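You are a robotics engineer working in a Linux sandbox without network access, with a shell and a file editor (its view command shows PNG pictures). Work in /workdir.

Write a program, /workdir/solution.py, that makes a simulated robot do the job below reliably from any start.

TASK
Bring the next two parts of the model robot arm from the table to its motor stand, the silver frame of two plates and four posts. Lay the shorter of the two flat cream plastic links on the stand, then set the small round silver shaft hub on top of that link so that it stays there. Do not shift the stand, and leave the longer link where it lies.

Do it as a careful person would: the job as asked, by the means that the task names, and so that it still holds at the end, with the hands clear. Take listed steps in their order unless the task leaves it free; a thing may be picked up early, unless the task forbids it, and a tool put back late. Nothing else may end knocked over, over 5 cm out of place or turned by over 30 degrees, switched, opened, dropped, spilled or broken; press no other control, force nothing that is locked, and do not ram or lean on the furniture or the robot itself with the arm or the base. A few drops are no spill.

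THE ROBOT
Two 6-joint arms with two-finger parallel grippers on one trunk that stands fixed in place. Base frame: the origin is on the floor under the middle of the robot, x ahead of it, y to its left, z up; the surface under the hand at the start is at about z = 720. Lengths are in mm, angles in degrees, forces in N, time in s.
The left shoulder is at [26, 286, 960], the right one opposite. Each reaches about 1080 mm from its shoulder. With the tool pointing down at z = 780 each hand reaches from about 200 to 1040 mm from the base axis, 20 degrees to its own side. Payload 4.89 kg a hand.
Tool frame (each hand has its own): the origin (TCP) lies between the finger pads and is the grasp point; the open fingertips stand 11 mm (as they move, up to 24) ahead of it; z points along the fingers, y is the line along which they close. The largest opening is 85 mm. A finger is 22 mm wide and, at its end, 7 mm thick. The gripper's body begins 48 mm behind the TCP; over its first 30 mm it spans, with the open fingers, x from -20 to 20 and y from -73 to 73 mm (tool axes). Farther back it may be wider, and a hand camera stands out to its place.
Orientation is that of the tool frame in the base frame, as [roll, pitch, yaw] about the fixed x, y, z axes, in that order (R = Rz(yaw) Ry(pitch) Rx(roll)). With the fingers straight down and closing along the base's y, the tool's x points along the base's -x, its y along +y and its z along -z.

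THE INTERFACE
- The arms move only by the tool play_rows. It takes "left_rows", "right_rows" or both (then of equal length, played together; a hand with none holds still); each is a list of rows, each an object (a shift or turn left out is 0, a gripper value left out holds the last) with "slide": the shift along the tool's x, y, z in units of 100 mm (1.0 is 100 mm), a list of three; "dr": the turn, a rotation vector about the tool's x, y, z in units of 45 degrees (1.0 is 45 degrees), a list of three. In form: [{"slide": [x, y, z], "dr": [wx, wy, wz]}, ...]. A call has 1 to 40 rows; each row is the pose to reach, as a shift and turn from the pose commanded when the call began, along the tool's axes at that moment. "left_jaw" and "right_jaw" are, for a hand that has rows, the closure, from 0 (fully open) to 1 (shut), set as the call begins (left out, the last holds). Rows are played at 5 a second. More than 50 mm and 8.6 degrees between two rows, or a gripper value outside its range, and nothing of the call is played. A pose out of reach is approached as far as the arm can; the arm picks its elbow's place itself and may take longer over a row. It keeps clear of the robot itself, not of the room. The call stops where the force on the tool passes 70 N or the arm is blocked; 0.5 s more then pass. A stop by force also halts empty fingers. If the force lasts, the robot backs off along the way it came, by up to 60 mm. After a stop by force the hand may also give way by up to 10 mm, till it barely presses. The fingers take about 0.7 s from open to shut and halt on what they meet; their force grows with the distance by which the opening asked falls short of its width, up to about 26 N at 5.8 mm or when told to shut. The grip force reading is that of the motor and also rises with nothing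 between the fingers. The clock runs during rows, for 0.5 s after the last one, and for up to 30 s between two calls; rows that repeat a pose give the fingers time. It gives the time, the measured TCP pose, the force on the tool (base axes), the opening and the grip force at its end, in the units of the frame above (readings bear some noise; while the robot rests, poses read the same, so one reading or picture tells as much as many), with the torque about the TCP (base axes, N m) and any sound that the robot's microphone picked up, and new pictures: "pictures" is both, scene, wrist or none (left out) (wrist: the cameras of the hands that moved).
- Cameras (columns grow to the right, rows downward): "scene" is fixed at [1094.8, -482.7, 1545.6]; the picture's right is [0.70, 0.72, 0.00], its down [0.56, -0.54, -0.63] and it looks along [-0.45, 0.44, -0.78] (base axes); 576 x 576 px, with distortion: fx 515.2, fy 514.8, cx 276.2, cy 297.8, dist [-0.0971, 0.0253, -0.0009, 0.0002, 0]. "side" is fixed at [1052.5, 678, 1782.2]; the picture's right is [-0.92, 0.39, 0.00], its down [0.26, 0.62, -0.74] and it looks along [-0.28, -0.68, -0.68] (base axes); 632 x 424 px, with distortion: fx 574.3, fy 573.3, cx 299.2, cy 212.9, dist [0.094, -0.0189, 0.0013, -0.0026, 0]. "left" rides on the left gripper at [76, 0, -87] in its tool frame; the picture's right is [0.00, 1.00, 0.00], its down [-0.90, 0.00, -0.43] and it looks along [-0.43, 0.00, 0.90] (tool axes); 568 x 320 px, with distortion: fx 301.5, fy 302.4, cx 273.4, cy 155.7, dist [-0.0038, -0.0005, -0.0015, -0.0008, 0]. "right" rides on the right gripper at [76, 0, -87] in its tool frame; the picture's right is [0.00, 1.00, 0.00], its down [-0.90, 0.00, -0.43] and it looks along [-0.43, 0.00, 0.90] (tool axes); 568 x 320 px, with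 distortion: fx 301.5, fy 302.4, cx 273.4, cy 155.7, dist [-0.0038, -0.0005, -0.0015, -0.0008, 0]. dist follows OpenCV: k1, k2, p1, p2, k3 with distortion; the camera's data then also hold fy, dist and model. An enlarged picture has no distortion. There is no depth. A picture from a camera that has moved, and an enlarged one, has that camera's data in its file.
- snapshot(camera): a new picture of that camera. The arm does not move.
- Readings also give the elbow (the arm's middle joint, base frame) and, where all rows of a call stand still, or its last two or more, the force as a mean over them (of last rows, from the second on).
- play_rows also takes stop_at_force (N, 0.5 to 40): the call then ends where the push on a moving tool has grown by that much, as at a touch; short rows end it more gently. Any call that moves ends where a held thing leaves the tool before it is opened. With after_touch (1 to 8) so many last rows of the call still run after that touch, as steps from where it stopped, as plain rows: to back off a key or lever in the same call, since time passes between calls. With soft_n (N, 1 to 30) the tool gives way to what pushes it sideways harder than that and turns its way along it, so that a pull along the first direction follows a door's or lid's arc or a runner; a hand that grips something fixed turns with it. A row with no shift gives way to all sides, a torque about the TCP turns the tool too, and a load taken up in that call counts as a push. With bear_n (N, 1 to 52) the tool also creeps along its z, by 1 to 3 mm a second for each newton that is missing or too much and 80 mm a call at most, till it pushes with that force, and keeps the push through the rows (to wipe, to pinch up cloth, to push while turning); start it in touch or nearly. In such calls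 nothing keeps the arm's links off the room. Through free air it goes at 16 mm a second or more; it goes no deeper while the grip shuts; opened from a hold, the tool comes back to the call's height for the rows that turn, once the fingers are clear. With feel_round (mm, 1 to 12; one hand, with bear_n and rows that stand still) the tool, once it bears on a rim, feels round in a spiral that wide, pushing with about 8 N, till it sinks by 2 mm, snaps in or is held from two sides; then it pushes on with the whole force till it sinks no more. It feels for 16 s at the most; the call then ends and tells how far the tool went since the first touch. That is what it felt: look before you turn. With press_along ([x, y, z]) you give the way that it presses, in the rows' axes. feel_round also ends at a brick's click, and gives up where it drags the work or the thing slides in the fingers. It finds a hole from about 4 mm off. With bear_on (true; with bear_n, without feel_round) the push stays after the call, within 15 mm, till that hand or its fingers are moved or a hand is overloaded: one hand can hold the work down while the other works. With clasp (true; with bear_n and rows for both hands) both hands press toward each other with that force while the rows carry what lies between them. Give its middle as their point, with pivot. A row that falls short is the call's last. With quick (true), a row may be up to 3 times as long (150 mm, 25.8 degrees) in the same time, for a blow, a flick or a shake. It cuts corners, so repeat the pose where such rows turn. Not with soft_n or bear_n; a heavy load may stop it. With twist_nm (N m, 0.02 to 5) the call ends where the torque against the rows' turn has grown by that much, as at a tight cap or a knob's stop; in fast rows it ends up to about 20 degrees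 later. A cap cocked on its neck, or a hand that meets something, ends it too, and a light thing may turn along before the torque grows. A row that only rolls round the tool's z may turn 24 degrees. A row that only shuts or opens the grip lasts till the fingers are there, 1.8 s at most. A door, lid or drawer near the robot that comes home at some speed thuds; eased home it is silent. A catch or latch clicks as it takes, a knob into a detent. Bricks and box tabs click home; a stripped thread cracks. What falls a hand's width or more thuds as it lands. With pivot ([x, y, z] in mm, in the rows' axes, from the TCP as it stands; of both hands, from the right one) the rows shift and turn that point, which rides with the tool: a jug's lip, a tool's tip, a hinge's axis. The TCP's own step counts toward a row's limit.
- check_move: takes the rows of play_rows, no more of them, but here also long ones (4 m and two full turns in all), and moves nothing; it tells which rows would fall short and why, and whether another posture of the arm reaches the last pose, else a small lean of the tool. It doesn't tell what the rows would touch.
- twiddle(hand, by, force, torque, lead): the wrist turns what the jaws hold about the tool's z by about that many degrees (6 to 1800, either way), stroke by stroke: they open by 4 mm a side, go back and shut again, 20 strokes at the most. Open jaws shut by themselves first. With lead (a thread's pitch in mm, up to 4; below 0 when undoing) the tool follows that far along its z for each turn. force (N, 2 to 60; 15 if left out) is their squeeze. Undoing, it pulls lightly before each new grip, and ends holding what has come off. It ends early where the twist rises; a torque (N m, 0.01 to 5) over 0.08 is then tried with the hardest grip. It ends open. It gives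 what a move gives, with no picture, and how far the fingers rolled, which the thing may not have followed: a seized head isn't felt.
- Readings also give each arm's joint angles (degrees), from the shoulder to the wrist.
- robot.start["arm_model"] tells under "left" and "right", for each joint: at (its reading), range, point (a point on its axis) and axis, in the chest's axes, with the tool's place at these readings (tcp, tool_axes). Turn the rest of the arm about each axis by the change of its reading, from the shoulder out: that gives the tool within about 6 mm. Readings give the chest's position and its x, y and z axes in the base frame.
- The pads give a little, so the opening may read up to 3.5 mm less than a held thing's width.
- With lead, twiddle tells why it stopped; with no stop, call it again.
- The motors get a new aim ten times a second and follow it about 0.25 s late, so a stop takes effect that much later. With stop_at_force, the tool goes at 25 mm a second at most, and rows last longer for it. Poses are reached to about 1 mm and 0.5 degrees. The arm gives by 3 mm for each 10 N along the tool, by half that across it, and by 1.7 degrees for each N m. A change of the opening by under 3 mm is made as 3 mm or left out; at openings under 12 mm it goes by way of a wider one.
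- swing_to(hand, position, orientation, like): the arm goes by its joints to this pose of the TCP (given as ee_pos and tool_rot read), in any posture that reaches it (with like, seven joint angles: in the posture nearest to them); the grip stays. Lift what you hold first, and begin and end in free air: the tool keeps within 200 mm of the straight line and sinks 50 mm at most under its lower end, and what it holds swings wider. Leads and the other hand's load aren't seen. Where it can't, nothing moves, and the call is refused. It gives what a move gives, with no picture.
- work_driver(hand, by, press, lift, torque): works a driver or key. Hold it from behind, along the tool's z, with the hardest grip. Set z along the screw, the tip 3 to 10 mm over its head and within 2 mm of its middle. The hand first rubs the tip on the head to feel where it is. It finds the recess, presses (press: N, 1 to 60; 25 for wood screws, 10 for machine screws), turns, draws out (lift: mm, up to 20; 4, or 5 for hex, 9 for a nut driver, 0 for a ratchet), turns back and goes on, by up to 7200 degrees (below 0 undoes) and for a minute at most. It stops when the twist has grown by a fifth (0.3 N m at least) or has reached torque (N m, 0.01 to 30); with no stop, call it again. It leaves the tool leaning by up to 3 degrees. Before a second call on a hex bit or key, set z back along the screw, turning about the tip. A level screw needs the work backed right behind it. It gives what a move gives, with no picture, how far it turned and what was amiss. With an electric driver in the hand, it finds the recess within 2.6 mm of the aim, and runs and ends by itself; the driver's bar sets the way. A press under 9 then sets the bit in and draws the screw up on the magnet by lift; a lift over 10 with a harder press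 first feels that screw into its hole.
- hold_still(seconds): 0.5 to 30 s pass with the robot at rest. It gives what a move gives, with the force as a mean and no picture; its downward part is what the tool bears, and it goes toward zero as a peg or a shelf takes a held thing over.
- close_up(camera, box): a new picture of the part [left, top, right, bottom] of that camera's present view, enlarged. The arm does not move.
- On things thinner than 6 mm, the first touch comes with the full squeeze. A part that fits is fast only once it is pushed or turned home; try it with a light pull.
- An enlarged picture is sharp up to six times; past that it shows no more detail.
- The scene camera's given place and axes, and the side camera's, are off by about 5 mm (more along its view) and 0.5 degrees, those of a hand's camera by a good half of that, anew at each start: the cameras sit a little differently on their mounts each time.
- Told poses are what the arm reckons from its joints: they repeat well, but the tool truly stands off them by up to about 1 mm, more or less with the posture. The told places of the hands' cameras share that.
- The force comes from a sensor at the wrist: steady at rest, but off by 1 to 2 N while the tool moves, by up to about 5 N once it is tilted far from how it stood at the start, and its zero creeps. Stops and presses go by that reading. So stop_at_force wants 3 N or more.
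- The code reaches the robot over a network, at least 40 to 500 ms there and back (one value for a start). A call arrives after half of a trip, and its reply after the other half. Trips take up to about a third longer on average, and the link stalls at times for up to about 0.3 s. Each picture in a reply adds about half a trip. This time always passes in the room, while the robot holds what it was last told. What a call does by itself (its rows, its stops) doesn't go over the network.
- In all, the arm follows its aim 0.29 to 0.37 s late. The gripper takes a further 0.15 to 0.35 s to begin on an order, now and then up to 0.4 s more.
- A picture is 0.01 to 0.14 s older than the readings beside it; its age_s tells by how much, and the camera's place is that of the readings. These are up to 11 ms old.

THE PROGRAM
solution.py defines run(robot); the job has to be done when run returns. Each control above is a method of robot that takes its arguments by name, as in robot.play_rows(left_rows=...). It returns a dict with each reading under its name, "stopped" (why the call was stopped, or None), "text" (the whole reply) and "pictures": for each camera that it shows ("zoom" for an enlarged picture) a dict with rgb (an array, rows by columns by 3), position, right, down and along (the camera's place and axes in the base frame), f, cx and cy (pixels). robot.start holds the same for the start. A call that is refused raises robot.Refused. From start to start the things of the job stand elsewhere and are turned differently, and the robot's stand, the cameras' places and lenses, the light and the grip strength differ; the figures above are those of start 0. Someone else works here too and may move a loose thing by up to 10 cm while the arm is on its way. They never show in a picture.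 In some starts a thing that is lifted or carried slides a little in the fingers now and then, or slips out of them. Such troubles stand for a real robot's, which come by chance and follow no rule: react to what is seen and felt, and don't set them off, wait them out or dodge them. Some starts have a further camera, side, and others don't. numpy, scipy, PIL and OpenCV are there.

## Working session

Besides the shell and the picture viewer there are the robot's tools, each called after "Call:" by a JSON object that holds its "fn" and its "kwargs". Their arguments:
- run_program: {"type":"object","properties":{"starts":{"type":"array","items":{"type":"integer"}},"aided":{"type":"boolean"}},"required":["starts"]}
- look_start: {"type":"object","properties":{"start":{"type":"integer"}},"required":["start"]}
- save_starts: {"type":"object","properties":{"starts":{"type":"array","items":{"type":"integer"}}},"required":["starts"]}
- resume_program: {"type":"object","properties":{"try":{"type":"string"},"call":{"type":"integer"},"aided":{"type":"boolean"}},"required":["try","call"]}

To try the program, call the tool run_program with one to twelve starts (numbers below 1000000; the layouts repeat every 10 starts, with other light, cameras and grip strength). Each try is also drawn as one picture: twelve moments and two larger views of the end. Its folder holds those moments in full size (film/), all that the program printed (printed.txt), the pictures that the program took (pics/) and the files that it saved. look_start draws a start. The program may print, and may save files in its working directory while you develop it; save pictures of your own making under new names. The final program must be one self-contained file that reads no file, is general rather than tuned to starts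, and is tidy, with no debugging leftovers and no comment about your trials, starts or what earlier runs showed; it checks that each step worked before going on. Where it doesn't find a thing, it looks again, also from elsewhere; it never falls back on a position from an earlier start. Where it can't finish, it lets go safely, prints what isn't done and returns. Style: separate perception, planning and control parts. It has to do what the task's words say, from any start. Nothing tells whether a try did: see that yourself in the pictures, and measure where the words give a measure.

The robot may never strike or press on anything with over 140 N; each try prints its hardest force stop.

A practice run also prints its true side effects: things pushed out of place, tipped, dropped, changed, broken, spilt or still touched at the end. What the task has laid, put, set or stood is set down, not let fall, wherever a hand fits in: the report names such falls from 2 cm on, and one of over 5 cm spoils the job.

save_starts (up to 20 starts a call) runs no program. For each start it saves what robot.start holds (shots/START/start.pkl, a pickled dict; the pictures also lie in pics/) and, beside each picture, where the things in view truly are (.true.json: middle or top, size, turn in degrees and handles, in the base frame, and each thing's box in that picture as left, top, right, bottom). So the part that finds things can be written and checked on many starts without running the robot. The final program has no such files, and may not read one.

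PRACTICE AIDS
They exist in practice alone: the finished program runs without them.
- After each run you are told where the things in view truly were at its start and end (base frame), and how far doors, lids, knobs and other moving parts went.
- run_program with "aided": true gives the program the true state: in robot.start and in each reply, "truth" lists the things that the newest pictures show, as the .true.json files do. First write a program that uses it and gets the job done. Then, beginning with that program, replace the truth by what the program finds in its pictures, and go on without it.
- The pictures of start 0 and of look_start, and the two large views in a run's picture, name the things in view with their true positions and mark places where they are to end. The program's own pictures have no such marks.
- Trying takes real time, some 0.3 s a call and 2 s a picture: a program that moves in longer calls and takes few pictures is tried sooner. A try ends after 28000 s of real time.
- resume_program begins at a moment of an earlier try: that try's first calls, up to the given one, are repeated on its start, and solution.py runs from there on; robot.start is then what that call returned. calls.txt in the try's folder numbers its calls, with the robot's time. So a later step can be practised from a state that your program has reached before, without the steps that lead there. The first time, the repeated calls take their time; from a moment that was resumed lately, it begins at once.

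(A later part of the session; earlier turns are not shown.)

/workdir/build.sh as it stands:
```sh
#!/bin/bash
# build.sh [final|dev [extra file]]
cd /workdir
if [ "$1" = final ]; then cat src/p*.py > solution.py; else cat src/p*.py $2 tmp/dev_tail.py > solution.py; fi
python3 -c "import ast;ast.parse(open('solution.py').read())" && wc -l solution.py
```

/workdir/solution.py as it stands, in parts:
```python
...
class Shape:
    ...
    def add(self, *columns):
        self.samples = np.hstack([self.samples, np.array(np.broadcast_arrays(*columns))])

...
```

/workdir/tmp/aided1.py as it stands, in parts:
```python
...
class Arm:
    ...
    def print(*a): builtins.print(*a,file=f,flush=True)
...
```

```bash
cd /workdir && cat src/p2_things.py src/p3_planning.py
```

```text
# ---------------------------------------------------------------- perception: things

BENCH = np.array([350.0, -600.0]), np.array([1200.0, 350.0])
FLOORS = (TABLE_Z, PLATE_Z, PLATE_Z + LINK_THICKNESS, PLATE_Z + LINK_HEIGHT)


@dataclass(eq=False)
class Thing:
    """What is needed to find a thing and to tell how it lies."""
    name: str
    shape: Shape
    face_z: float       # the height of the face whose outline is searched for
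    cell: float         # the cell size of that search
    yaws: range         # and the turns that it tries
    skin: np.ndarray    # points that show the thing's colour
    yellow: tuple       # the range of log(green / blue) there
    weakest: float      # the support that each of its quarters has at the least
    rests: tuple        # the attitudes in which it may come to lie

    def has_colour(self, pose, view):
        red, green, blue = np.log(np.median(view.colours(pose(self.skin)), 0) + 10)
        return abs(red - green) < 0.15 and self.yellow[0] < green - blue < self.yellow[1]

    def outlines(self, views, floor, area, count):
        level = Level(area, floor + self.face_z, self.cell)
        return outline_matches(self.shape, self.face_z, level, views, self.yaws, count)

    def sightings(self, views, floor, area=BENCH):
        """Where it seems to lie flat on the level surface at height floor, the likeliest first."""
        scored = []
        for guess in self.outlines(views, floor, area, 8):
            seeing = [view for view in views if view.sees(guess(self.skin)).mean() > 0.5]
            if seeing:
                pose = self.follow(guess, seeing)
                if any(self.has_colour(pose, view) for view in seeing):
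                    scored.append((weakest_support(self.shape, pose, seeing), pose))
        return [pose for score, pose in sorted(scored, key=lambda pair: -pair[0]) if score > 0.28]

    def landings(self, earlier, later):
        """Where it may have fallen to between two rounds of the same views, the likeliest first."""
        return [Pose(place - self.shape.middle, turned())
                for place in changed_places(earlier, later, BENCH, self.shape.size, 4)]

    def follow(self, pose, views):
        """The best level shift and turn of a known pose; its height is kept."""
        found = fit(self.shape, pose, views, 3.0, turn=2.0, rise=self.shape.size / 40)
        return Pose(at_height(found.p, pose.p[2]), found.R)

    def track(self, pose, views):
        """Its present pose if it still shows near the given one, else None."""
        found = self.follow(pose, views)
        return found if support(self.shape, found, views) > 0.4 else None

    def restings(self, place):
        """A pose, and the thing's other ways to lie at that place."""
        middle, floor = place(self.shape.middle), self.shape.lowest(place)
        return [place] + [self.shape.resting(middle, turned(place.yaw) @ rest, floor) for rest in self.rests]

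    def likeliest(self, seeds, views, rival):
        """Of a rival pose and of the best ones near the seeds, the likeliest. Upright wins a close call."""
        def ranked(poses):
            return sorted(poses, key=lambda pose: -evidence(self.shape, pose, views) - 6 * (pose.tilt < 8))

        rough = ranked(fit(self.shape, seed, views, 3.0, turn=3.0, rise=3.0, rock=5.0, rounds=7) for seed in seeds)
        fine = [fit(self.shape, pose, views, 1.5, turn=2.0, rise=2.0, rock=4.0) for pose in rough[:4]]
        return ranked([rival, *fine])[0]

    def recognise(self, guess, views):
        """The full pose that explains pictures from several sides best, or None where it isn't there."""
        def widening_seeds():
            yield self.restings(guess)
            yield self.restings(pose)
            for floor in self.shape.lowest(guess) + np.array([0.0, -10.0, 10.0]):
                yield from map(self.restings, self.outlines(views, floor, around(guess.p, 2 * self.shape.size), 1))
            if self is LINK:
                yield tumbled_matches(self.shape, guess(self.shape.middle), views, 20)

        pose = guess
        for seeds in widening_seeds():
            pose = self.likeliest(seeds, views, pose)
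            if self.is_at(pose, views):
                return self.settled(pose)
        return None

    def is_at(self, pose, views):
        """Whether the pictures show all of its edges at this pose, no others within them, and its colour."""
        return (self.shape.lowest(pose) > TABLE_Z - 8
                and support(self.shape, pose, views) > 0.45
                and weakest_support(self.shape, pose, views) > self.weakest
                and all(stray_edges(self.shape, pose, view) < 0.5 for view in views)
                and any(self.has_colour(pose, view) for view in views))

    def settled(self, pose):
        """A pose that is upright, or on a known surface, but for the error of measuring, made exactly so."""
        if pose.tilt > 2 + 100 / self.shape.size:
            return pose
        origin = pose(self.shape.middle) - turned(pose.yaw) @ self.shape.middle
        floor = min(FLOORS, key=lambda floor: abs(floor - origin[2]))
        return Pose(at_height(origin, floor) if abs(floor - origin[2]) < 4 else origin, turned(pose.yaw))


LINK = Thing("short link", link_shape(), LINK_THICKNESS, 2.5, range(0, 360, 5),
             np.array([[x, y, LINK_THICKNESS / 2] for x in range(-10, 36, 5) for y in (-6, 0, 6)]), (-0.02, 0.35), 0.38,
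             tuple(turned(0, pitch, flip + roll) for flip in (0, 180)
                   for pitch, roll in ((0, 0), (15, 0), (-15, 0), (0, 25), (0, -25))))
HUB = Thing("shaft hub", hub_shape(), FLANGE_HEIGHT, 1.2, range(1),
            7 * heading(np.arange(0, 360, 20)) + FLANGE_HEIGHT / 2 * UP, (-0.08, 0.16), 0.32,
            (turned(), turned(roll=180.0), *(turned(yaw, tilt) for tilt in (90, 140) for yaw in range(0, 360, 20))))
STAND = Thing("motor stand", stand_shape(), 0.0, 2.5, range(0, 180, 2),
              np.array([[x, y, 0.0] for x in range(-70, 71, 10) for y in (-32, 32)]), (-0.12, 0.12), 0.2, ())


class Clutter:
    """A map of how high things stand on the table. Where it wasn't seen, they count as tall."""
    CELL, TALL = 3.0, 75.0

    def __init__(self, views):
        self.views = [copy(view) for view in views]
        self.places = Level(BENCH, TABLE_Z, self.CELL).places
        self.unseen = sum(view.sees(self.places) for view in views) < 2
        self.measure()

    def measure(self):
        """Gives each cell the greatest height that several edge points near it bear out; a bare cell gets -1."""
        points = edge_points(self.views, self.places, self.TALL)
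        columns, rows = self.cells(points).T
        self.heights = np.where(self.unseen, self.TALL, -1.0)
        for height in np.arange(-4.0, self.TALL, 4.0):
            votes = np.zeros(self.heights.shape)
            np.add.at(votes, (rows, columns), points[:, 2] > TABLE_Z + height - 2)
            borne_out = (votes > 0) & (cv2.boxFilter(votes, -1, (3, 3), normalize=False) >= 4)
            self.heights[borne_out & ~self.unseen] = max(height, 0.0)

    def erase(self, points):
        """Leaves out a thing that is going to be taken from its place."""
        for view in self.views:
            view.hide(points)
        self.measure()

    def cells(self, points):
        cells = ((np.asarray(points)[..., :2] - BENCH[0]) / self.CELL).round().astype(np.int32)
        return np.clip(cells, 0, np.array(self.places.shape[1::-1]) - 1)

    def at(self, image, points):
        cells = self.cells(points)
        return image[cells[..., 1], cells[..., 0]]

    def tallest(self, within):
        """For each cell, the greatest height within a distance of it."""
        width = 2 * round(within / self.CELL) + 1
        return cv2.dilate(self.heights, cv2.getStructuringElement(cv2.MORPH_ELLIPSE, (width, width)))

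    def clearest_spot(self, on_table):
        """The place farthest from all things and edges, between or close by places known to be on the table."""
        outside = np.ones(self.heights.shape, np.uint8)
        cv2.fillConvexPoly(outside, cv2.convexHull(self.cells(on_table)), 0)
        room, astray = (self.CELL * cv2.distanceTransform(free.astype(np.uint8), cv2.DIST_L2, 3)
                        for free in (self.heights < 0, outside))
        score = np.where(astray < 60, np.minimum(room, 120) - 0.1 * astray, -1)
        return self.places.reshape(-1, 3)[np.argmax(score)].astype(float)


# ---------------------------------------------------------------- planning: the arm

POINTING_DOWN = np.diag([1.0, -1.0, -1.0])


@dataclass
class Stance:
    """A tool pose: the TCP, the azimuth that the fingers lean toward, that lean, and a sideways cant.

    At a positive lean the camera is on top. The azimuth isn't wrapped, as it tells how the wrist is wound.
    """
    azimuth: float
    lean: float
    cant: float = 0.0
    p: np.ndarray = None

    @classmethod
    def of(cls, pose, near_azimuth):
        azimuth, cant, pitch = Rotation.from_matrix(pose.R @ POINTING_DOWN).as_euler("ZXY", degrees=True)
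        return cls(near_azimuth + wrap(azimuth - near_azimuth), -pitch, cant, pose.p)

    @property
    def R(self):
        turn = Rotation.from_euler("ZXY", [self.azimuth, self.cant, -self.lean], degrees=True)
        return turn.as_matrix() @ POINTING_DOWN

    @property
    def pose(self):
        return Pose(self.p, self.R)

    def corner(self, opening):
        """The point between the fingertips' lowest corners, in the tool frame."""
        return np.array([-11.0 * np.clip(self.lean / 10, -1, 1), 0.0, finger_reach(opening)])

    def bringing(self, local, point):
        """The same angles, with a point of the tool frame brought to a point of the base frame."""
        return replace(self, p=point - self.R @ local)

    def shifted(self, shift):
        return replace(self, p=self.p + shift)

    def at_least(self, z):
        return replace(self, p=at_height(self.p, max(self.p[2], z)))

    def steps_to(self, goal, pace):
        start, end = (np.r_[stance.azimuth, stance.lean, stance.cant, stance.p] for stance in (self, goal))
        count = int(max(np.linalg.norm((end - start)[:3]) / 7, np.linalg.norm((end - start)[3:]) / pace)) + 1
        return [Stance(*step[:3], step[3:]) for step in np.linspace(start, end, count + 1)[1:]]


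class Arm:
    """The right arm's kinematics, to tell which stances it reaches in its present kind of posture."""

    def __init__(self, start):
        model = start["arm_model"]["right"]
        chest = Pose(np.array(start["chest position"], float), np.array(start["chest axes"], float).T)
        joints = np.linalg.norm(model["axis"], axis=1) > 0.5
        self.home, self.ranges = np.array(model["at"])[joints], np.array(model["range"])[joints]
        self.axes, self.points = unit(np.array(model["axis"])[joints]) @ chest.R.T, chest(model["point"])[joints]
        self.tool = chest @ Pose(np.array(model["tcp"], float),
                                 Rotation.from_matrix(np.array(model["tool_axes"]).T).as_matrix())

    def forward(self, angles):
        """The tool's pose, and each joint's axis and a point on it."""
        link, axes, points = Pose(np.zeros(3), np.eye(3)), [], []
        turns = Rotation.from_rotvec(self.axes * (angles - self.home)[:, None], degrees=True).as_matrix()
        for axis, point, turn in zip(self.axes, self.points, turns):
            axes.append(link.R @ axis)
            points.append(link(point))
            link = link @ Pose(point - turn @ point, turn)
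        return link @ self.tool, np.array(axes), np.array(points)

    def bearing(self, point):
        return azimuth_of(point - self.points[0])

    def within_reach(self, stance):
        """The stance, turned back where the wrist can't wind that far and drawn in where the arm is too short."""
        bearing = self.bearing(stance.p)
        stance = replace(stance, azimuth=float(np.clip(stance.azimuth, bearing + 8, bearing + 352)))
        drawn_in = (stance.shifted(-back * heading(bearing)) for back in range(0, 400, 8))
        return next(filter(self.reaches, drawn_in), stance)

    def reaches(self, stance):
        """Whether the joints find the stance well within their ranges, with the elbow still bent."""
        goal, bearing = stance.pose, self.bearing(stance.p)
        angles = np.array([bearing, 40, 80, 130, 90, 180 - stance.azimuth + bearing])
        for _ in range(15):
            tool, axes, points = self.forward(angles)
            error = np.r_[goal.p - tool.p, 300 * Rotation.from_matrix(goal.R @ tool.R.T).as_rotvec()]
            if np.linalg.norm(error) < 0.5:
                within = (angles > self.ranges[:, 0] + 6) & (angles < self.ranges[:, 1] - 6)
                return bool(within.all() and angles[2] > 18)
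            jacobian = np.vstack([np.cross(axes, tool.p - points).T, 300 * axes.T])
            step = np.degrees(np.linalg.solve(jacobian.T @ jacobian + 25 * np.eye(6), jacobian.T @ error))
            angles = angles + step * min(1.0, 20 / np.abs(step).max())
        return False


@cache
def hand_points(opening):
    """Points that fill the fingers, the gripper, its camera and the wrist, in the tool frame."""
    def filling(corners, step):
        return list(product(*(np.linspace(low, high, int((high - low) / step) + 2)
                              for low, high in zip(np.min(corners, 0), np.max(corners, 0)))))

    ring = heading(np.arange(0, 360, 10))
    return np.vstack([*(filling(box, 8.0) for box in finger_boxes(opening)),
                      filling([CAMERA_AT - 22, CAMERA_AT + 22], 10.0),
                      *((45 if back < 180 else 60) * ring - back * UP for back in range(80, 280, 12))])


# ---------------------------------------------------------------- planning: grasps and routes

@dataclass(eq=False)
class Hold:
    """Where the pads may meet a thing, in its frame. A round place has no fixed closing direction."""
    centre: np.ndarray
    width: float
    across: np.ndarray
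    cost: float

    def directions(self, pose):
        """Closing directions in the base frame, each with a cost."""
        if self.across is not None:
            across = pose.R @ self.across
            return [(turned(slew) @ across, abs(slew)) for slew in (0, 6, -6) if abs(across[2]) < 0.75]
        if 15 < pose.tilt < 165:
            level_diameter = unit(np.cross(UP, pose.R[:, 2]))
            return [(turned(slew) @ level_diameter, min(1.5 * abs(slew), 50)) for slew in range(-80, 91, 10)]
        return [(heading(azimuth), 0) for azimuth in range(0, 180, 10)]


WAIST = Hold(np.array([-3.0, 0, LINK_THICKNESS / 2]), 38.5, Y, 0)
BIG_END = Hold(np.array([BOSS_X, 0, LINK_THICKNESS / 2]), 2 * BIG_RADIUS, Y, 10)
NECK = Hold(np.array([25.0, 0, LINK_THICKNESS / 2]), 31.5, Y, 25)
TIP = Hold(np.array([END_X - 2, 0, LINK_THICKNESS / 2]), 2 * END_RADIUS + 2, Y, 45)
FACES = [Hold(np.array([BOSS_X, 0, LINK_HEIGHT / 2]), LINK_HEIGHT, UP, 10),
         Hold(np.array([2.0, 0, LINK_THICKNESS / 2]), LINK_THICKNESS, UP, 0),
         Hold(np.array([END_X - 6, 0, LINK_THICKNESS / 2]), LINK_THICKNESS, UP, 25)]
BOSS = Hold(np.array([BOSS_X, 0, (LINK_THICKNESS + LINK_HEIGHT) / 2]), 2 * BOSS_RADIUS, None, 30)
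FLANGE = Hold(FLANGE_HEIGHT / 2 * UP, 2 * FLANGE_RADIUS, None, 0)
SURE_HOLDS = (WAIST, BIG_END, NECK, FLANGE)

DELIVER, TURN_OVER, PUT_ASIDE = "deliver", "turn over", "put aside"
STEEPEST_LEAN, STEEPEST_BACKWARD_LEAN = 55.0, -35.0
# The point of each part that goes onto the middle of its seat.
FOOTING = {LINK: np.array([-5.0, 0.0, 0.0]), HUB: np.zeros(3)}


@dataclass
class Grasp:
    """A way to take a thing: sink is how far the fingertips go below the middle of the hold."""
    hold: Hold
    angles: Stance
    sink: float
    purpose: str

    @property
    def opening(self):
        return self.hold.width + (20.0 if self.purpose == DELIVER else 11.0)

    def stance(self, pose):
        """Where the tool stands with the fingers shut on the thing at this pose."""
        back = 0.25 * self.sink * np.sign(self.angles.lean) * heading(self.angles.azimuth)
        corner = pose(self.hold.centre) - self.sink * UP - back
        return self.angles.bringing(self.angles.corner(self.hold.width), corner)

    def likeness(self, other):
        """1 where two grasps close along the same line, 1 where they come from the same side, 2 where both."""
        alike = np.abs(np.sum(self.angles.R * other.angles.R, axis=0)) > np.cos(np.radians(25))
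        return int(alike[1:].sum())


def righting(thing, axes):
    """The angles at which a held thing, with these axes in the tool frame, is best set down; and its tilt then.

    A link that is held by its faces is set on its long edge, canted so that it tips onto its flat face.
    """
    cant = -25.0 * np.sign(axes[1, 2]) if thing is LINK and abs(axes[1, 2]) > 0.7 else 0.0
    leans = np.arange(STEEPEST_BACKWARD_LEAN, 1 + (-STEEPEST_BACKWARD_LEAN if cant else STEEPEST_LEAN))
    vertical = Rotation.from_euler("XY", np.c_[np.full_like(leans, cant), -leans], degrees=True).as_matrix()[:, 2]
    lengthwise, _, upward = (vertical @ POINTING_DOWN @ axes).T
    tilts = np.degrees(np.arccos(np.clip(upward if thing is HUB else np.abs(upward), -1, 1)))
    best = np.argmin(np.abs(lengthwise) if cant else tilts)
    return Stance(0.0, leans[best], cant), tilts[best]


class Planner:
    """Chooses stances that the arm reaches and that keep clear of the stand and the clutter."""

    def __init__(self, arm):
        self.arm, self.clutter, self.stand = arm, None, None

    def hits_stand(self, stance, opening, clearance):
        """Whether the hand, where it is over the stand's plate, comes lower than a clearance above it."""
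        if self.stand is None:
            return False
        points = self.stand.inverse()(stance.pose(hand_points(opening)))
        return bool(((np.abs(points[:, :2]) < PLATE_HALF + 15).all(1) & (points[:, 2] < clearance)).any())

    def crowding(self, stance, opening, tallest):
        """A cost for how much of the hand comes lower than the table or the tops of things on it."""
        points = stance.pose(hand_points(opening))
        heights = points[:, 2] - TABLE_Z
        depth = np.maximum(1.2 * self.clutter.at(tallest, points) - np.maximum(heights, 3), -2 - heights)
        return 40 * float(np.sqrt(np.clip(depth / 10, 0, 1).sum()))

    def first_possible(self, options, opening, clearance=-12.0):
        """Of options (cost, result, stances that it needs), the cheapest result that is possible, or None."""
        for _, result, stances in sorted(options, key=lambda option: option[0]):
            if all(not self.hits_stand(stance, opening, clearance) and self.arm.reaches(stance) for stance in stances):
                return result
        return None

    def viewpoint(self, target, distance, azimuth, aside=0.0):
        """A stance whose camera has the target in the clear upper middle of its picture, or aside of it."""
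        options = []
        for turn, lean, farther in product(range(-180, 181, 15), (25, 35, 45, 55), (0, 60, 150)):
            sight = CAMERA_AT + (distance + farther) * (CAMERA_LOOKS + 0.1 * X) + aside * Y
            stance = Stance(azimuth + turn, lean).bringing(sight, target)
            options.append((0.3 * abs(turn) + lean + 0.3 * farther, stance, [stance]))
        return self.first_possible(options, FULL_OPENING, clearance=50.0)

    def delivery(self, seat, along):
        """The least leaning angles at which the hand reaches a seat, heading about along what bears it."""
        options = []
        for azimuth, lean in product(range(20, 341, 5), range(25, 61, 5)):
            askew, angles = abs(wrap(azimuth - along, 180)), Stance(azimuth, lean)
            stance = angles.bringing(angles.corner(WAIST.width), seat + 8 * heading(azimuth))
            options.append((lean + max(0.2 * askew, askew - 16), angles, [stance.shifted(55 * UP), stance]))
        return self.first_possible(options, FULL_OPENING)

    def grasp(self, thing, pose, delivery, failed):
        """The best grasp; failed lists the grasps that went wrong before, each with its place."""
        tallest, options = self.clutter.tallest(6.0), []
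        for grasp, cost in self.grasp_options(thing, pose, delivery):
            stance = grasp.stance(pose)
            cost += self.crowding(stance, grasp.opening, tallest) + 0.05 * abs(stance.azimuth - delivery.azimuth)
            cost += sum(250 * grasp.likeness(other) for other, place in failed
                        if np.linalg.norm(place - pose(grasp.hold.centre)) < 12)
            options.append((cost, grasp, [stance, stance.shifted(55 * UP)]))
        return self.first_possible(options, 60.0)

    def grasp_options(self, thing, pose, delivery):
        """Grasps with their costs: to deliver the thing as it lies, to turn it over, or to set it down anew."""
        holds = [FLANGE] if thing is HUB else [WAIST, BIG_END, NECK, TIP, *FACES] + [BOSS] * (pose.tilt < 35)
        leans = {STEEPEST_BACKWARD_LEAN, 0.0, 25.0, delivery.lean, STEEPEST_LEAN}
        far_boss = self.stand.p + LINK_HEIGHT * UP + (FOOTING[LINK][0] - BOSS_X) * heading(delivery.azimuth)
        either_way = thing is HUB or self.delivery(far_boss, delivery.azimuth) is not None
        for hold in holds:
            floor = pose([BOSS_X, 0, LINK_THICKNESS])[2] if hold is BOSS else thing.shape.lowest(pose)
            sink = min(pose(hold.centre)[2] - floor - 0.4, hold.width / 2, 13.0)
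            for (across, slew), way, lean in product(hold.directions(pose), range(-1, 4), leans):
                across = across * (-1) ** way
                azimuth = wrap(azimuth_of(across) + 90 - 180 * way) + 180 * way
                angles = Stance(azimuth, lean, float(np.clip(-np.degrees(np.arcsin(across[2])), -30, 30)))
                boss_near = heading(azimuth) @ pose.R[:, 0] > 0
                if pose.upright and lean == delivery.lean and hold in SURE_HOLDS and (either_way or boss_near):
                    purpose, cost = DELIVER, 0.0
                elif pose.tilt > 165 and lean == STEEPEST_LEAN and hold is BIG_END and boss_near:
                    purpose, cost = TURN_OVER, 0.0
                else:
                    purpose = PUT_ASIDE
                    tilt = righting(thing, angles.R.T @ pose.R)[1]
                    cost = 60 + 0.1 * abs(lean) + 0.2 * tilt + 30 * (tilt > 57) + 60 * (tilt > 100)
                if -20 < azimuth < 400:
                    yield Grasp(hold, angles, sink, purpose), cost + hold.cost + slew

    def near_stand(self, start, end):
        """Whether the hand may pass over the stand between two places."""
        line = np.linspace(start, end, 20)
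        return self.stand is None or np.linalg.norm((line - self.stand.p)[:, :2], axis=1).min() < 230

    def passable(self, *waypoints):
        """The way through waypoints in short steps, all of them within the arm's reach."""
        steps = [step for start, end in zip(waypoints, waypoints[1:]) for step in start.steps_to(end, 40.0)]
        return [*map(self.arm.within_reach, steps[:-1]), steps[-1]]

    def route(self, start, goal):
        """A way that crosses the bench above everything on it."""
        height = PLATE_Z + 75 if self.near_stand(start.p, goal.p) else TABLE_Z + Clutter.TALL + 50
        return self.passable(start, start.at_least(height), goal.at_least(height), goal)

    def carry_route(self, start, goal, hang):
        """A way for a load that hangs so far below the TCP: it is turned first, and kept as low as can be."""
        def passing_height(point):
            if self.near_stand(point, point):
                return max(PLATE_Z + hang + 35, goal.p[2])
            return TABLE_Z + self.clutter.at(tallest, point) + hang + 30

        tallest = self.clutter.tallest(80.0)
        line = np.linspace(start.p, goal.p, int(level_distance(start.p, goal.p) / 35) + 2)
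        least = np.array([passing_height(point) for point in line])
        gaps = np.linalg.norm(line[:, None, :2] - line[None, :, :2], axis=2)
        heights = np.max(least - 1.5 * gaps, axis=1)
        heights[0] = max(heights[0], start.p[2])
        way = [self.arm.within_reach(replace(goal, p=at_height(*place))) for place in zip(line, heights)]
        return self.passable(start, start.at_least(heights[0]), *way, goal)

    def cheapest_turn(self, stances_for, azimuth):
        """Of the stances that a job on the table needs at each azimuth, the best; sideways is preferred."""
        tallest, options = self.clutter.tallest(15.0), []
        for turn in range(-180, 181, 15):
            stances = stances_for(azimuth + turn)
            cost = 0.1 * abs(turn) + 0.3 * abs(wrap(azimuth + turn - 90, 180))
            options.append((cost + self.crowding(stances[-1], 60.0, tallest), stances, stances))
        return self.first_possible(options, 60.0)

    def putting_aside(self, thing, held, spot, azimuth):
        """Stances above and at the spot where a held thing is set down, as nearly right way up as can be."""
        def stances_for(azimuth):
            stance = replace(righting(thing, held.R)[0], azimuth=azimuth).bringing(held(thing.shape.middle), spot)
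            stance = stance.shifted((TABLE_Z - lowest_of_load(thing, held, stance)) * UP)
            return [stance.shifted(30 * UP), stance]
        return self.cheapest_turn(stances_for, azimuth)

    def turning_over(self, pivot, spot, azimuth):
        """Stances for a link held upside down at its big end: level, swung past upright, and laid back."""
        def stances_for(azimuth):
            high, low = spot - 13 * heading(azimuth) + 112 * UP, spot + 45 * heading(azimuth) + 14 * UP
            return [Stance(azimuth, STEEPEST_LEAN).bringing(pivot, high),
                    Stance(azimuth, -STEEPEST_LEAN).bringing(pivot, high), Stance(azimuth, -20.0).bringing(pivot, low)]
        return self.cheapest_turn(stances_for, azimuth)


def laying_back(start, pivot):
    """The arc that lowers the big end of a link whose tip stands on the table, while it swivels in the fingers."""
    length, place = END_X + END_RADIUS - BOSS_X, start.pose(pivot)
    end = Stance(start.azimuth, -20.0)
    end_height = (end.R @ (pivot - end.corner(BIG_END.width)))[2] + 2
    first, last = np.arcsin(np.clip(np.array([place[2] - TABLE_Z, end_height]) / length, 0, 0.96))
    tip = at_height(place - length * np.cos(first) * heading(start.azimuth), TABLE_Z)
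    arc = []
    for angle in np.linspace(first, last, 22)[1:]:
        lean = np.interp(np.degrees(angle), [np.degrees(last), 45.0], [end.lean, start.lean])
        place = tip + (length - 1) * (np.cos(angle) * heading(start.azimuth) + np.sin(angle) * UP)
        arc.append(Stance(start.azimuth, lean).bringing(pivot, place))
    return arc


def lowest_of_load(thing, held, stance):
    return thing.shape.lowest(stance.pose @ held)


def lies_well(link, stand):
    """Whether the link lies flat and boss up on the top plate, with both ends well inside it."""
    ends = (stand.inverse() @ link)([[BOSS_X, 0, 0], [END_X, 0, 0]])
    return link.upright and bool((np.abs(ends) < np.append(PLATE_HALF - 10, 5)).all())


def sits_well(hub, link):
    """Whether the hub stands upright in the middle of the link's boss."""
    offset = hub.p - link([BOSS_X, 0, LINK_HEIGHT])
    return hub.upright and np.linalg.norm(offset[:2]) < 5 and abs(offset[2]) < 6
```

```bash
cd /workdir && cat src/p4_control.py src/p5_job.py
```

```text
# ---------------------------------------------------------------- control

LEFT_PARKING, RIGHT_PARKING = np.array([400.0, 520.0, 1150.0]), np.array([600.0, -250.0, 1100.0])
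TOUCH_FORCE = 4.0


def tool_pose(reading, hand):
    roll, pitch, yaw = reading[hand + "_tool_rot"]
    return Pose(np.array(reading[hand + "_ee_pos"], float), turned(yaw, pitch, roll))


def row(step):
    """A row for play_rows, from a pose in the tool frame."""
    turn = Rotation.from_matrix(step.R).as_rotvec(degrees=True)
    return {"slide": (step.p / 100).tolist(), "dr": (turn / 45).tolist()}


def park_left_arm(robot):
    tool = tool_pose(robot.start, "left")
    way = np.linspace(tool.p, LEFT_PARKING, int(np.linalg.norm(LEFT_PARKING - tool.p) / 40) + 2)[1:]
    robot.play_rows(left_rows=[row(tool.inverse() @ Pose(point, tool.R)) for point in way])


class Hand:
    """The right hand with its camera. It raises Mishap where it is blocked or loses its load."""

    def __init__(self, robot):
        self.robot, self.reading = robot, robot.start
        self.load_width = None
        self.camera_errors = []

    @property
    def tool(self):
        return tool_pose(self.reading, "right")

    @property
    def stance(self):
        joints = self.reading["right_joint angles"]
        return Stance.of(self.tool, 180 + joints[0] - joints[-1])

    @property
    def opening(self):
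        return self.reading["right_opening"]

    def play(self, poses, **options):
        """Plays one call and tells whether it was stopped."""
        rows = [row(self.tool.inverse() @ pose) for pose in poses]
        try:
            self.reading = self.robot.play_rows(right_rows=rows, **options)
        except self.robot.Refused as refusal:
            raise Mishap(f"a move was refused ({refusal})") from refusal
        stopped = bool(self.reading["stopped"])
        if stopped and self.load_width is not None and "left the tool" in self.reading["stopped"]:
            self.reading = self.robot.play_rows(right_rows=[{}] * 3)
        if self.load_width is not None and self.opening < 0.4 * self.load_width:
            self.load_width = None
            raise Mishap("the part slipped out of the fingers")
        return stopped

    def follow(self, path, **options):
        """Plays a path of any length and tells whether it was stopped."""
        for first in range(0, len(path), 40):
            poses = [stance.pose for stance in path[first:first + 40]]
            if self.play(poses, **options):
                return True
            if np.linalg.norm(self.tool.p - poses[-1].p) > 12:
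                raise Mishap("the arm fell short of its goal")
        return False

    def move(self, *waypoints, opening=None, pace=40.0):
        """Goes through waypoints in free air, by so many mm a row at the most."""
        path = [self.stance]
        for waypoint in waypoints:
            steps = path[-1].steps_to(waypoint, pace)
            if len(steps) > 1 or np.linalg.norm(waypoint.p - path[-1].p) > 2 or waypoint is waypoints[-1]:
                path += steps
        jaw = {} if opening is None else {"right_jaw": 1 - opening / FULL_OPENING}
        if self.follow(path[1:], **jaw):
            raise Mishap("the arm was stopped on its way")

    def rise(self, height):
        self.move(self.stance.shifted(height * UP), pace=15.0)

    def back_off(self):
        """Opens the fingers and rises. A canted hand also draws aside, lest its lower finger lifts the part."""
        self.release(self.opening + 16)
        side = heading(self.stance.azimuth + 90)
        self.move(self.stance.shifted(35 * UP - 70 * (self.tool.R[:, 2] @ side) * side), pace=15.0)

    def feel(self, goal, slow_for=8.0):
        """Goes toward the goal, the last stretch slowly, and tells whether a touch ended that."""
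        start = self.stance
        way = goal.p - start.p
        near = goal.shifted(-unit(way) * min(slow_for, np.linalg.norm(way)))
        return self.follow(start.steps_to(near, 5.0) + near.steps_to(goal, 2.0), stop_at_force=TOUCH_FORCE)

    def grip(self):
        self.play([self.tool] * 2, right_jaw=1.0)
        self.load_width = self.opening

    def release(self, opening):
        self.load_width = None
        self.play([self.tool] * 2, right_jaw=1 - min(opening / FULL_OPENING, 1.0))

    def view(self, picture):
        """A picture of the hand's camera, with the error of its mounting taken out."""
        error = np.median(self.camera_errors, axis=0) if self.camera_errors else np.zeros(6)
        mend = self.tool @ Pose(error[:3], Rotation.from_rotvec(error[3:]).as_matrix()) @ self.tool.inverse()
        axes = {name: mend.R @ picture[name] for name in ("right", "down", "along")}
        return View({**picture, **axes, "position": mend(picture["position"])}, self.tool, self.opening)

    def look(self):
        """A new picture. The first ones with open fingers also serve to measure the camera's mounting."""
        picture = self.robot.snapshot(camera="right")["pictures"]["right"]
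        if self.opening > FULL_OPENING - 2 and len(self.camera_errors) < 9:
            error = camera_error(View(picture), self.tool, self.opening)
            self.camera_errors += [] if error is None else [error]
        return self.view(picture)

    def look_closely(self, point, radius):
        """An enlarged picture of what lies within a radius of a point."""
        lens = self.robot.start["pictures"]["right"]
        x, y, z = self.tool.inverse()(point) - CAMERA_AT
        depth = CAMERA_LOOKS @ [x, y, z]
        middle = np.array([y, np.cross(CAMERA_LOOKS, Y) @ [x, y, z]]) * lens["f"] / depth + [lens["cx"], lens["cy"]]
        size, half = np.array(lens["rgb"].shape[1::-1]), min(radius * lens["f"] / depth, 150)
        middle = np.clip(middle, half, size - half)
        box = np.r_[middle - half, middle + half].round().astype(int).tolist()
        return self.view(self.robot.close_up(camera="right", box=box)["pictures"]["zoom"])


# ---------------------------------------------------------------- the job

# Places to look at, each with the azimuth to look along: overlapping rounds, and further views from elsewhere.
TABLE_VIEWS = [([(580, 750)[k % 2], -440 + 80 * k, TABLE_Z], 90) for k in range(9)]
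STAND_VIEWS = [([980, y, PLATE_Z - 40], 45) for y in (30, -100, -230)]
MORE_VIEWS = [(560, 100, 180), (560, -250, 180), (600, -500, 135), (800, -400, 60), (800, -100, 60), (800, 200, 60)]
ROUNDS = 8


class Job:
    """Brings the parts in their order, and looks at the stand after each to see what is still to do."""

    def __init__(self, robot):
        self.robot, self.hand, self.plan = robot, Hand(robot), Planner(Arm(robot.start))
        self.guesses = {LINK: [], HUB: []}   # where each part was last seen or left
        self.first_places = {}               # where each part was found at first
        self.delivered = set()               # the parts that the hand has lowered to their seats
        self.laid_link = None                # the link's pose once it lies well on the stand
        self.load = None                     # the part in the hand, with its pose in the tool frame
        self.failed = []                     # grasps that went wrong, each with its place
        self.missed_at = None                # where a part didn't show in the last look before a grasp
        self.first_views = []                # the bench before anything was moved

    def do(self):
        park_left_arm(self.robot)
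        table_views = self.look_at(TABLE_VIEWS)
        self.first_views = table_views + self.look_at(STAND_VIEWS)
        self.plan.clutter = Clutter(table_views)
        for thing in self.guesses:
            self.guesses[thing] = thing.sightings(table_views, TABLE_Z)[:2]
        for _ in range(ROUNDS):
            try:
                thing = self.next_part()
                if thing is None:
                    return
                self.bring(thing)
            except Mishap as mishap:
                self.recover(mishap)
        if self.next_part() is not None:
            raise Stuck("too many tries went wrong")

    # Looking

    def go(self, stance, opening=FULL_OPENING):
        self.hand.move(*self.plan.route(self.hand.stance, stance), opening=opening)

    def look_at(self, places, distance=400.0):
        """Pictures of those places that the camera can be brought to."""
        views = []
        for target, azimuth in places:
            stance = self.plan.viewpoint(np.asarray(target, float), distance, azimuth)
            if stance is not None:
                self.go(stance)
                views.append(self.hand.look())
        return views

    def search(self, thing, floor):
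        """Guesses from further views, each place seen from two sides."""
        for x, y, azimuth in MORE_VIEWS:
            views = self.look_at([([x, y + step, floor], azimuth) for step in (-50, 50)], 330.0)
            yield from thing.sightings(views, floor)[:2] if views else []

    def look_over_stand(self):
        """Finds the stand and gives a picture of its whole top."""
        def guesses():
            if self.plan.stand is None:
                yield from STAND.sightings(self.first_views, PLATE_Z)[:2]
            else:
                yield self.plan.stand
            yield from STAND.sightings(self.look_at(STAND_VIEWS), PLATE_Z)[:2]
            yield from self.search(STAND, PLATE_Z)

        for guess in guesses():
            delivery = self.plan.delivery(guess.p, guess.yaw)
            views = self.look_at([(guess.p, delivery.azimuth)], 250.0) if delivery else []
            stand = STAND.track(guess, views) if views else None
            if stand is not None and weakest_support(STAND.shape, stand, views) > STAND.weakest:
                self.plan.stand = stand
                return views[0]
        raise Stuck("the stand wasn't found")

    def examine(self, thing, guess):
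        """Looks at a part from two sides and gives its pose, or None where it isn't there."""
        middle, views = guess(thing.shape.middle), []
        for aside in (95.0, -95.0):
            stance = self.plan.viewpoint(middle, 225.0, min(self.hand.stance.azimuth, 120), aside)
            if stance is None:
                return None
            self.go(stance)
            views.append(self.hand.look_closely(middle, 1.5 * thing.shape.size + 23))
        return thing.recognise(guess, views)

    def find(self, thing):
        """A part's pose: it is sought where it was, then where the bench has changed, then from other sides."""
        def guesses():
            yield from self.guesses[thing]
            table_views = self.look_at(TABLE_VIEWS)
            yield from thing.landings(self.first_views, table_views + self.look_at(STAND_VIEWS))
            yield from thing.sightings(table_views, TABLE_Z)[:2]
            yield from self.search(thing, TABLE_Z)

        for guess in guesses():
            pose = self.examine(thing, guess)
            if pose is not None:
                self.guesses[thing] = [pose]
                return pose
        raise Stuck(f"the {thing.name} wasn't found")

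    def next_part(self):
        """Inspects the stand and tells which part isn't in place yet, if any."""
        view = self.look_over_stand()
        if self.laid_link is not None:
            self.laid_link = LINK.track(self.laid_link, [view])
        if self.laid_link is None:
            link = self.part_on_stand(LINK, view, [PLATE_Z])
            if link is None or LINK not in self.delivered or not lies_well(link, self.plan.stand):
                return LINK
            self.laid_link = link
            for earlier in self.first_views:
                earlier.hide(link(1.1 * LINK.shape.points))
        if HUB not in self.first_places:
            return HUB
        hub = self.part_on_stand(HUB, view, PLATE_Z + np.array([LINK_HEIGHT, LINK_THICKNESS, 0.0]))
        return None if hub is not None and HUB in self.delivered and sits_well(hub, self.laid_link) else HUB

    def part_on_stand(self, thing, view, floors):
        """The pose of a part that lies over the stand's plate at one of these heights, or None."""
        for floor in floors:
            for guess in thing.sightings([view], floor, around(self.plan.stand.p, 150.0))[:2]:
                if (np.abs(self.plan.stand.inverse()(guess.p)[:2]) < PLATE_HALF + 10).all():
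                    pose = self.examine(thing, guess)
                    if pose is not None:
                        self.guesses[thing] = [pose]
                        return pose
        return None

    # Handling

    def bearer(self, thing):
        """The pose of what a part is to rest on."""
        return self.plan.stand if thing is LINK else self.laid_link

    def seat(self, thing):
        """Where on that it belongs: in the middle of the plate, or on the boss."""
        return self.bearer(thing)([0, 0, 0] if thing is LINK else [BOSS_X, 0, LINK_HEIGHT])

    def bring(self, thing):
        """Takes a part to its seat. One that can't be delivered as it lies is first righted on the table."""
        delivery = needed(self.plan.delivery(self.seat(thing), self.bearer(thing).yaw))
        for _ in range(ROUNDS):
            try:
                pose = self.find(thing)
                if thing not in self.first_places:
                    self.first_places[thing] = pose.p
                    self.plan.clutter.erase(pose(thing.shape.points))
                grasp = needed(self.plan.grasp(thing, pose, delivery, self.failed))
                self.pick(thing, pose, grasp)
                if grasp.purpose == DELIVER:
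                    break
                if grasp.purpose == TURN_OVER:
                    self.turn_over()
                else:
                    self.put_aside()
            except Mishap as mishap:
                self.recover(mishap)
        else:
            raise Stuck(f"the {thing.name} couldn't be picked up the right way")
        self.deliver(delivery.azimuth)

    def pick(self, thing, pose, grasp):
        """Feels down round a part, grips it, lifts it and checks that it came along."""
        hand = self.hand
        self.go(grasp.stance(pose).shifted((55 if pose.p[2] > PLATE_Z - 20 else 75) * UP), grasp.opening)
        blocked = hand.feel(grasp.stance(pose).shifted((grasp.sink + 22) * UP), slow_for=0.0)
        if not blocked and grasp.purpose == DELIVER:
            pose = self.last_look(thing, pose)
        aim = grasp.stance(pose)
        closing_drop = (finger_reach(grasp.hold.width) - finger_reach(grasp.opening)) * np.cos(np.radians(aim.lean))
        if not blocked and hand.feel(aim.shifted(-(closing_drop + 3) * UP)):
            aim = replace(aim, p=at_height(aim.p, hand.tool.p[2] + closing_drop + 0.2))
            blocked = aim.p[2] > grasp.stance(pose).p[2] + max(grasp.sink - 2, 5)
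        if blocked:
            self.failed.append((grasp, pose(grasp.hold.centre)))
            raise Mishap(f"something is in the way of the fingers at the {thing.name}")
        hand.move(aim)
        hand.grip()
        if abs(hand.opening - grasp.hold.width) > min(9 if grasp.purpose == PUT_ASIDE else 5, grasp.hold.width / 2):
            hand.release(grasp.opening)
            self.failed.append((grasp, pose(grasp.hold.centre)))
            raise Mishap(f"the fingers didn't close on the {thing.name}")
        self.load = thing, hand.tool.inverse() @ pose
        self.delivered.discard(thing)
        hand.rise(25.0)
        if not self.check_load(hand.look()):
            raise Mishap(f"the {thing.name} doesn't sit well in the fingers")

    def last_look(self, thing, pose):
        """The part's pose as it shows from just above. Where it doesn't show twice over, the given pose stands."""
        now = thing.track(pose, [self.hand.look()])
        if now is not None and (thing is HUB or abs(wrap(now.yaw - pose.yaw)) < 6):
            return now
        if self.missed_at is not None and level_distance(self.missed_at, pose.p) < 4:
            return pose
        self.missed_at = pose.p
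        raise Mishap(f"the {thing.name} is no longer where it was")

    def check_load(self, view):
        """Measures how the part sits in the fingers and tells whether it still shows there."""
        thing, held = self.load
        rock = 3.0 if thing is LINK else 0.0
        pose = fit(thing.shape, self.hand.tool @ held, [view], 2.5, turn=rock, rise=rock / 2, rock=rock)
        shows = support(thing.shape, pose, [view]) > 0.25
        if shows:
            self.load = thing, self.hand.tool.inverse() @ pose
            view.hide(pose(thing.shape.points))
        return shows

    def hang(self):
        """How far the load or the fingers reach below the TCP."""
        return max(self.hand.tool.p[2] - lowest_of_load(*self.load, self.hand.stance), 25.0)

    def carry(self, goal, *then):
        self.hand.move(*self.plan.carry_route(self.hand.stance, goal, self.hang()), *then)

    def over(self, angles, seat):
        """The stance that brings the load's footing onto a seat."""
        thing, held = self.load
        stance = angles.bringing(held(FOOTING[thing]), seat)
        return stance.shifted((seat[2] - lowest_of_load(thing, held, stance)) * UP)

    def deliver(self, azimuth):
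        """Carries the load to just short of its seat, measures both anew and sets it down."""
        hand, thing = self.hand, self.load[0]
        angles, base = Stance(azimuth, hand.stance.lean), self.bearer(thing)
        lookout = self.over(angles, at_height(base.p - 33 * heading(azimuth), self.seat(thing)[2] + 18))
        self.carry(lookout)
        view = hand.look()
        self.check_load(view)
        base = (STAND if thing is LINK else LINK).track(base, [view])
        if base is None:
            raise Mishap(f"the place for the {thing.name} is no longer where it was")
        if thing is LINK:
            self.plan.stand = base
        else:
            self.laid_link = base
        self.delivered.add(thing)
        self.set_down(self.over(angles, self.seat(thing)))

    def set_down(self, stance):
        """Lowers the load till it touches, and lets go."""
        hand, (thing, held) = self.hand, self.load
        sag = max(stance.pose(stance.corner(hand.opening))[2] - lowest_of_load(thing, held, stance), 0.0)
        hand.move(stance.shifted(10 * UP), pace=20.0)
        if not hand.feel(stance.shifted(-(10 + sag) * UP), slow_for=20.0 + sag):
            raise Mishap(f"nothing bears the {thing.name}")
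        self.guesses[thing] = [hand.tool @ held]
        self.load = None
        hand.back_off()

    def spare_place(self):
        return self.plan.clutter.clearest_spot([self.plan.stand.p, *self.first_places.values()])

    def put_aside(self):
        """Sets the load down on a clear part of the table."""
        now = self.hand.stance
        above, down = needed(self.plan.putting_aside(*self.load, self.spare_place(), now.azimuth))
        self.carry(replace(above, lean=now.lean, cant=now.cant).at_least(TABLE_Z + self.hang() + 45), above)
        self.set_down(down)

    def turn_over(self):
        """Swings the link past upright, stands its tip on the table and lays it back on its flat face."""
        hand, held = self.hand, self.load[1]
        pivot, spot = held(BIG_END.centre), self.spare_place()
        level, hanging, _ = needed(self.plan.turning_over(pivot, spot, hand.stance.azimuth))
        self.carry(level, hanging)
        hand.feel(hanging.shifted((TABLE_Z - 4 - lowest_of_load(LINK, held, hanging)) * UP), slow_for=14.0)
        hand.follow(laying_back(hand.stance, pivot), stop_at_force=18.0)
        yaw = hand.stance.azimuth + 180
        self.guesses[LINK] = [Pose(at_height(hand.tool(pivot) - BOSS_X * heading(yaw), TABLE_Z), turned(yaw))]
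        self.load = None
        hand.back_off()

    def recover(self, mishap):
        """Brings the hand into free air, empty."""
        print(f"Trying again: {mishap}.")
        for _ in range(3):
            if self.load is not None and self.hand.load_width is None:
                self.guesses[self.load[0]], self.load = [], None
            try:
                if self.load is not None:
                    self.put_aside()
                else:
                    self.hand.move(self.plan.arm.within_reach(self.hand.stance.shifted(30 * UP)), pace=15.0)
                return
            except Mishap as further:
                print(f"Trying again: {further}.")
        raise Stuck("the hand couldn't be freed")

    def withdraw(self):
        """Leaves the hand empty and clear of the work."""
        if self.load is not None:
            self.recover("the part has to be put down")
        self.go(Stance(self.hand.stance.azimuth, 25.0, p=RIGHT_PARKING))


def needed(plan):
    """A plan that the step can't do without."""
    if plan is None:
        raise Mishap("the arm doesn't reach there")
    return plan


def run(robot):
    job = Job(robot)
    try:
        job.do()
        print("Done: the short link lies on the stand and the shaft hub stands on it.")
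    except (Stuck, Mishap, robot.Refused) as reason:
        left = "the shaft hub isn't on the link" if job.laid_link is not None else "neither part is in place"
        print(f"Not done, {left}: {reason}.")
    try:
        job.withdraw()
    except (Stuck, Mishap, robot.Refused) as reason:
        print(f"The hand couldn't be withdrawn: {reason}.")
```

```bash
cd /workdir && ./build.sh final && awk 'length>120 {print FILENAME": "FNR": "length}' solution.py; grep -n "open(\|pickle\|truth\|np.save\|imwrite" solution.py; python3 - <<'E'
import ast,re
src=open('/workdir/solution.py').read()
t=ast.parse(src)
names=set()
for n in ast.walk(t):
    if isinstance(n,(ast.FunctionDef,ast.ClassDef)): names.add(n.name)
for n in t.body:
    if isinstance(n,ast.Assign):
        for x in ast.walk(n.targets[0]):
            if isinstance(x,ast.Name): names.add(x.id)
    if isinstance(n,(ast.Import,ast.ImportFrom)):
        for a in n.names: names.add(a.asname or a.name)
for n in sorted(names):
    if len(re.findall(r'\b'+n+r'\b',src))<2: print('unused',n)
E
```

```text
1506 solution.py
unused __call__
unused __matmul__
```

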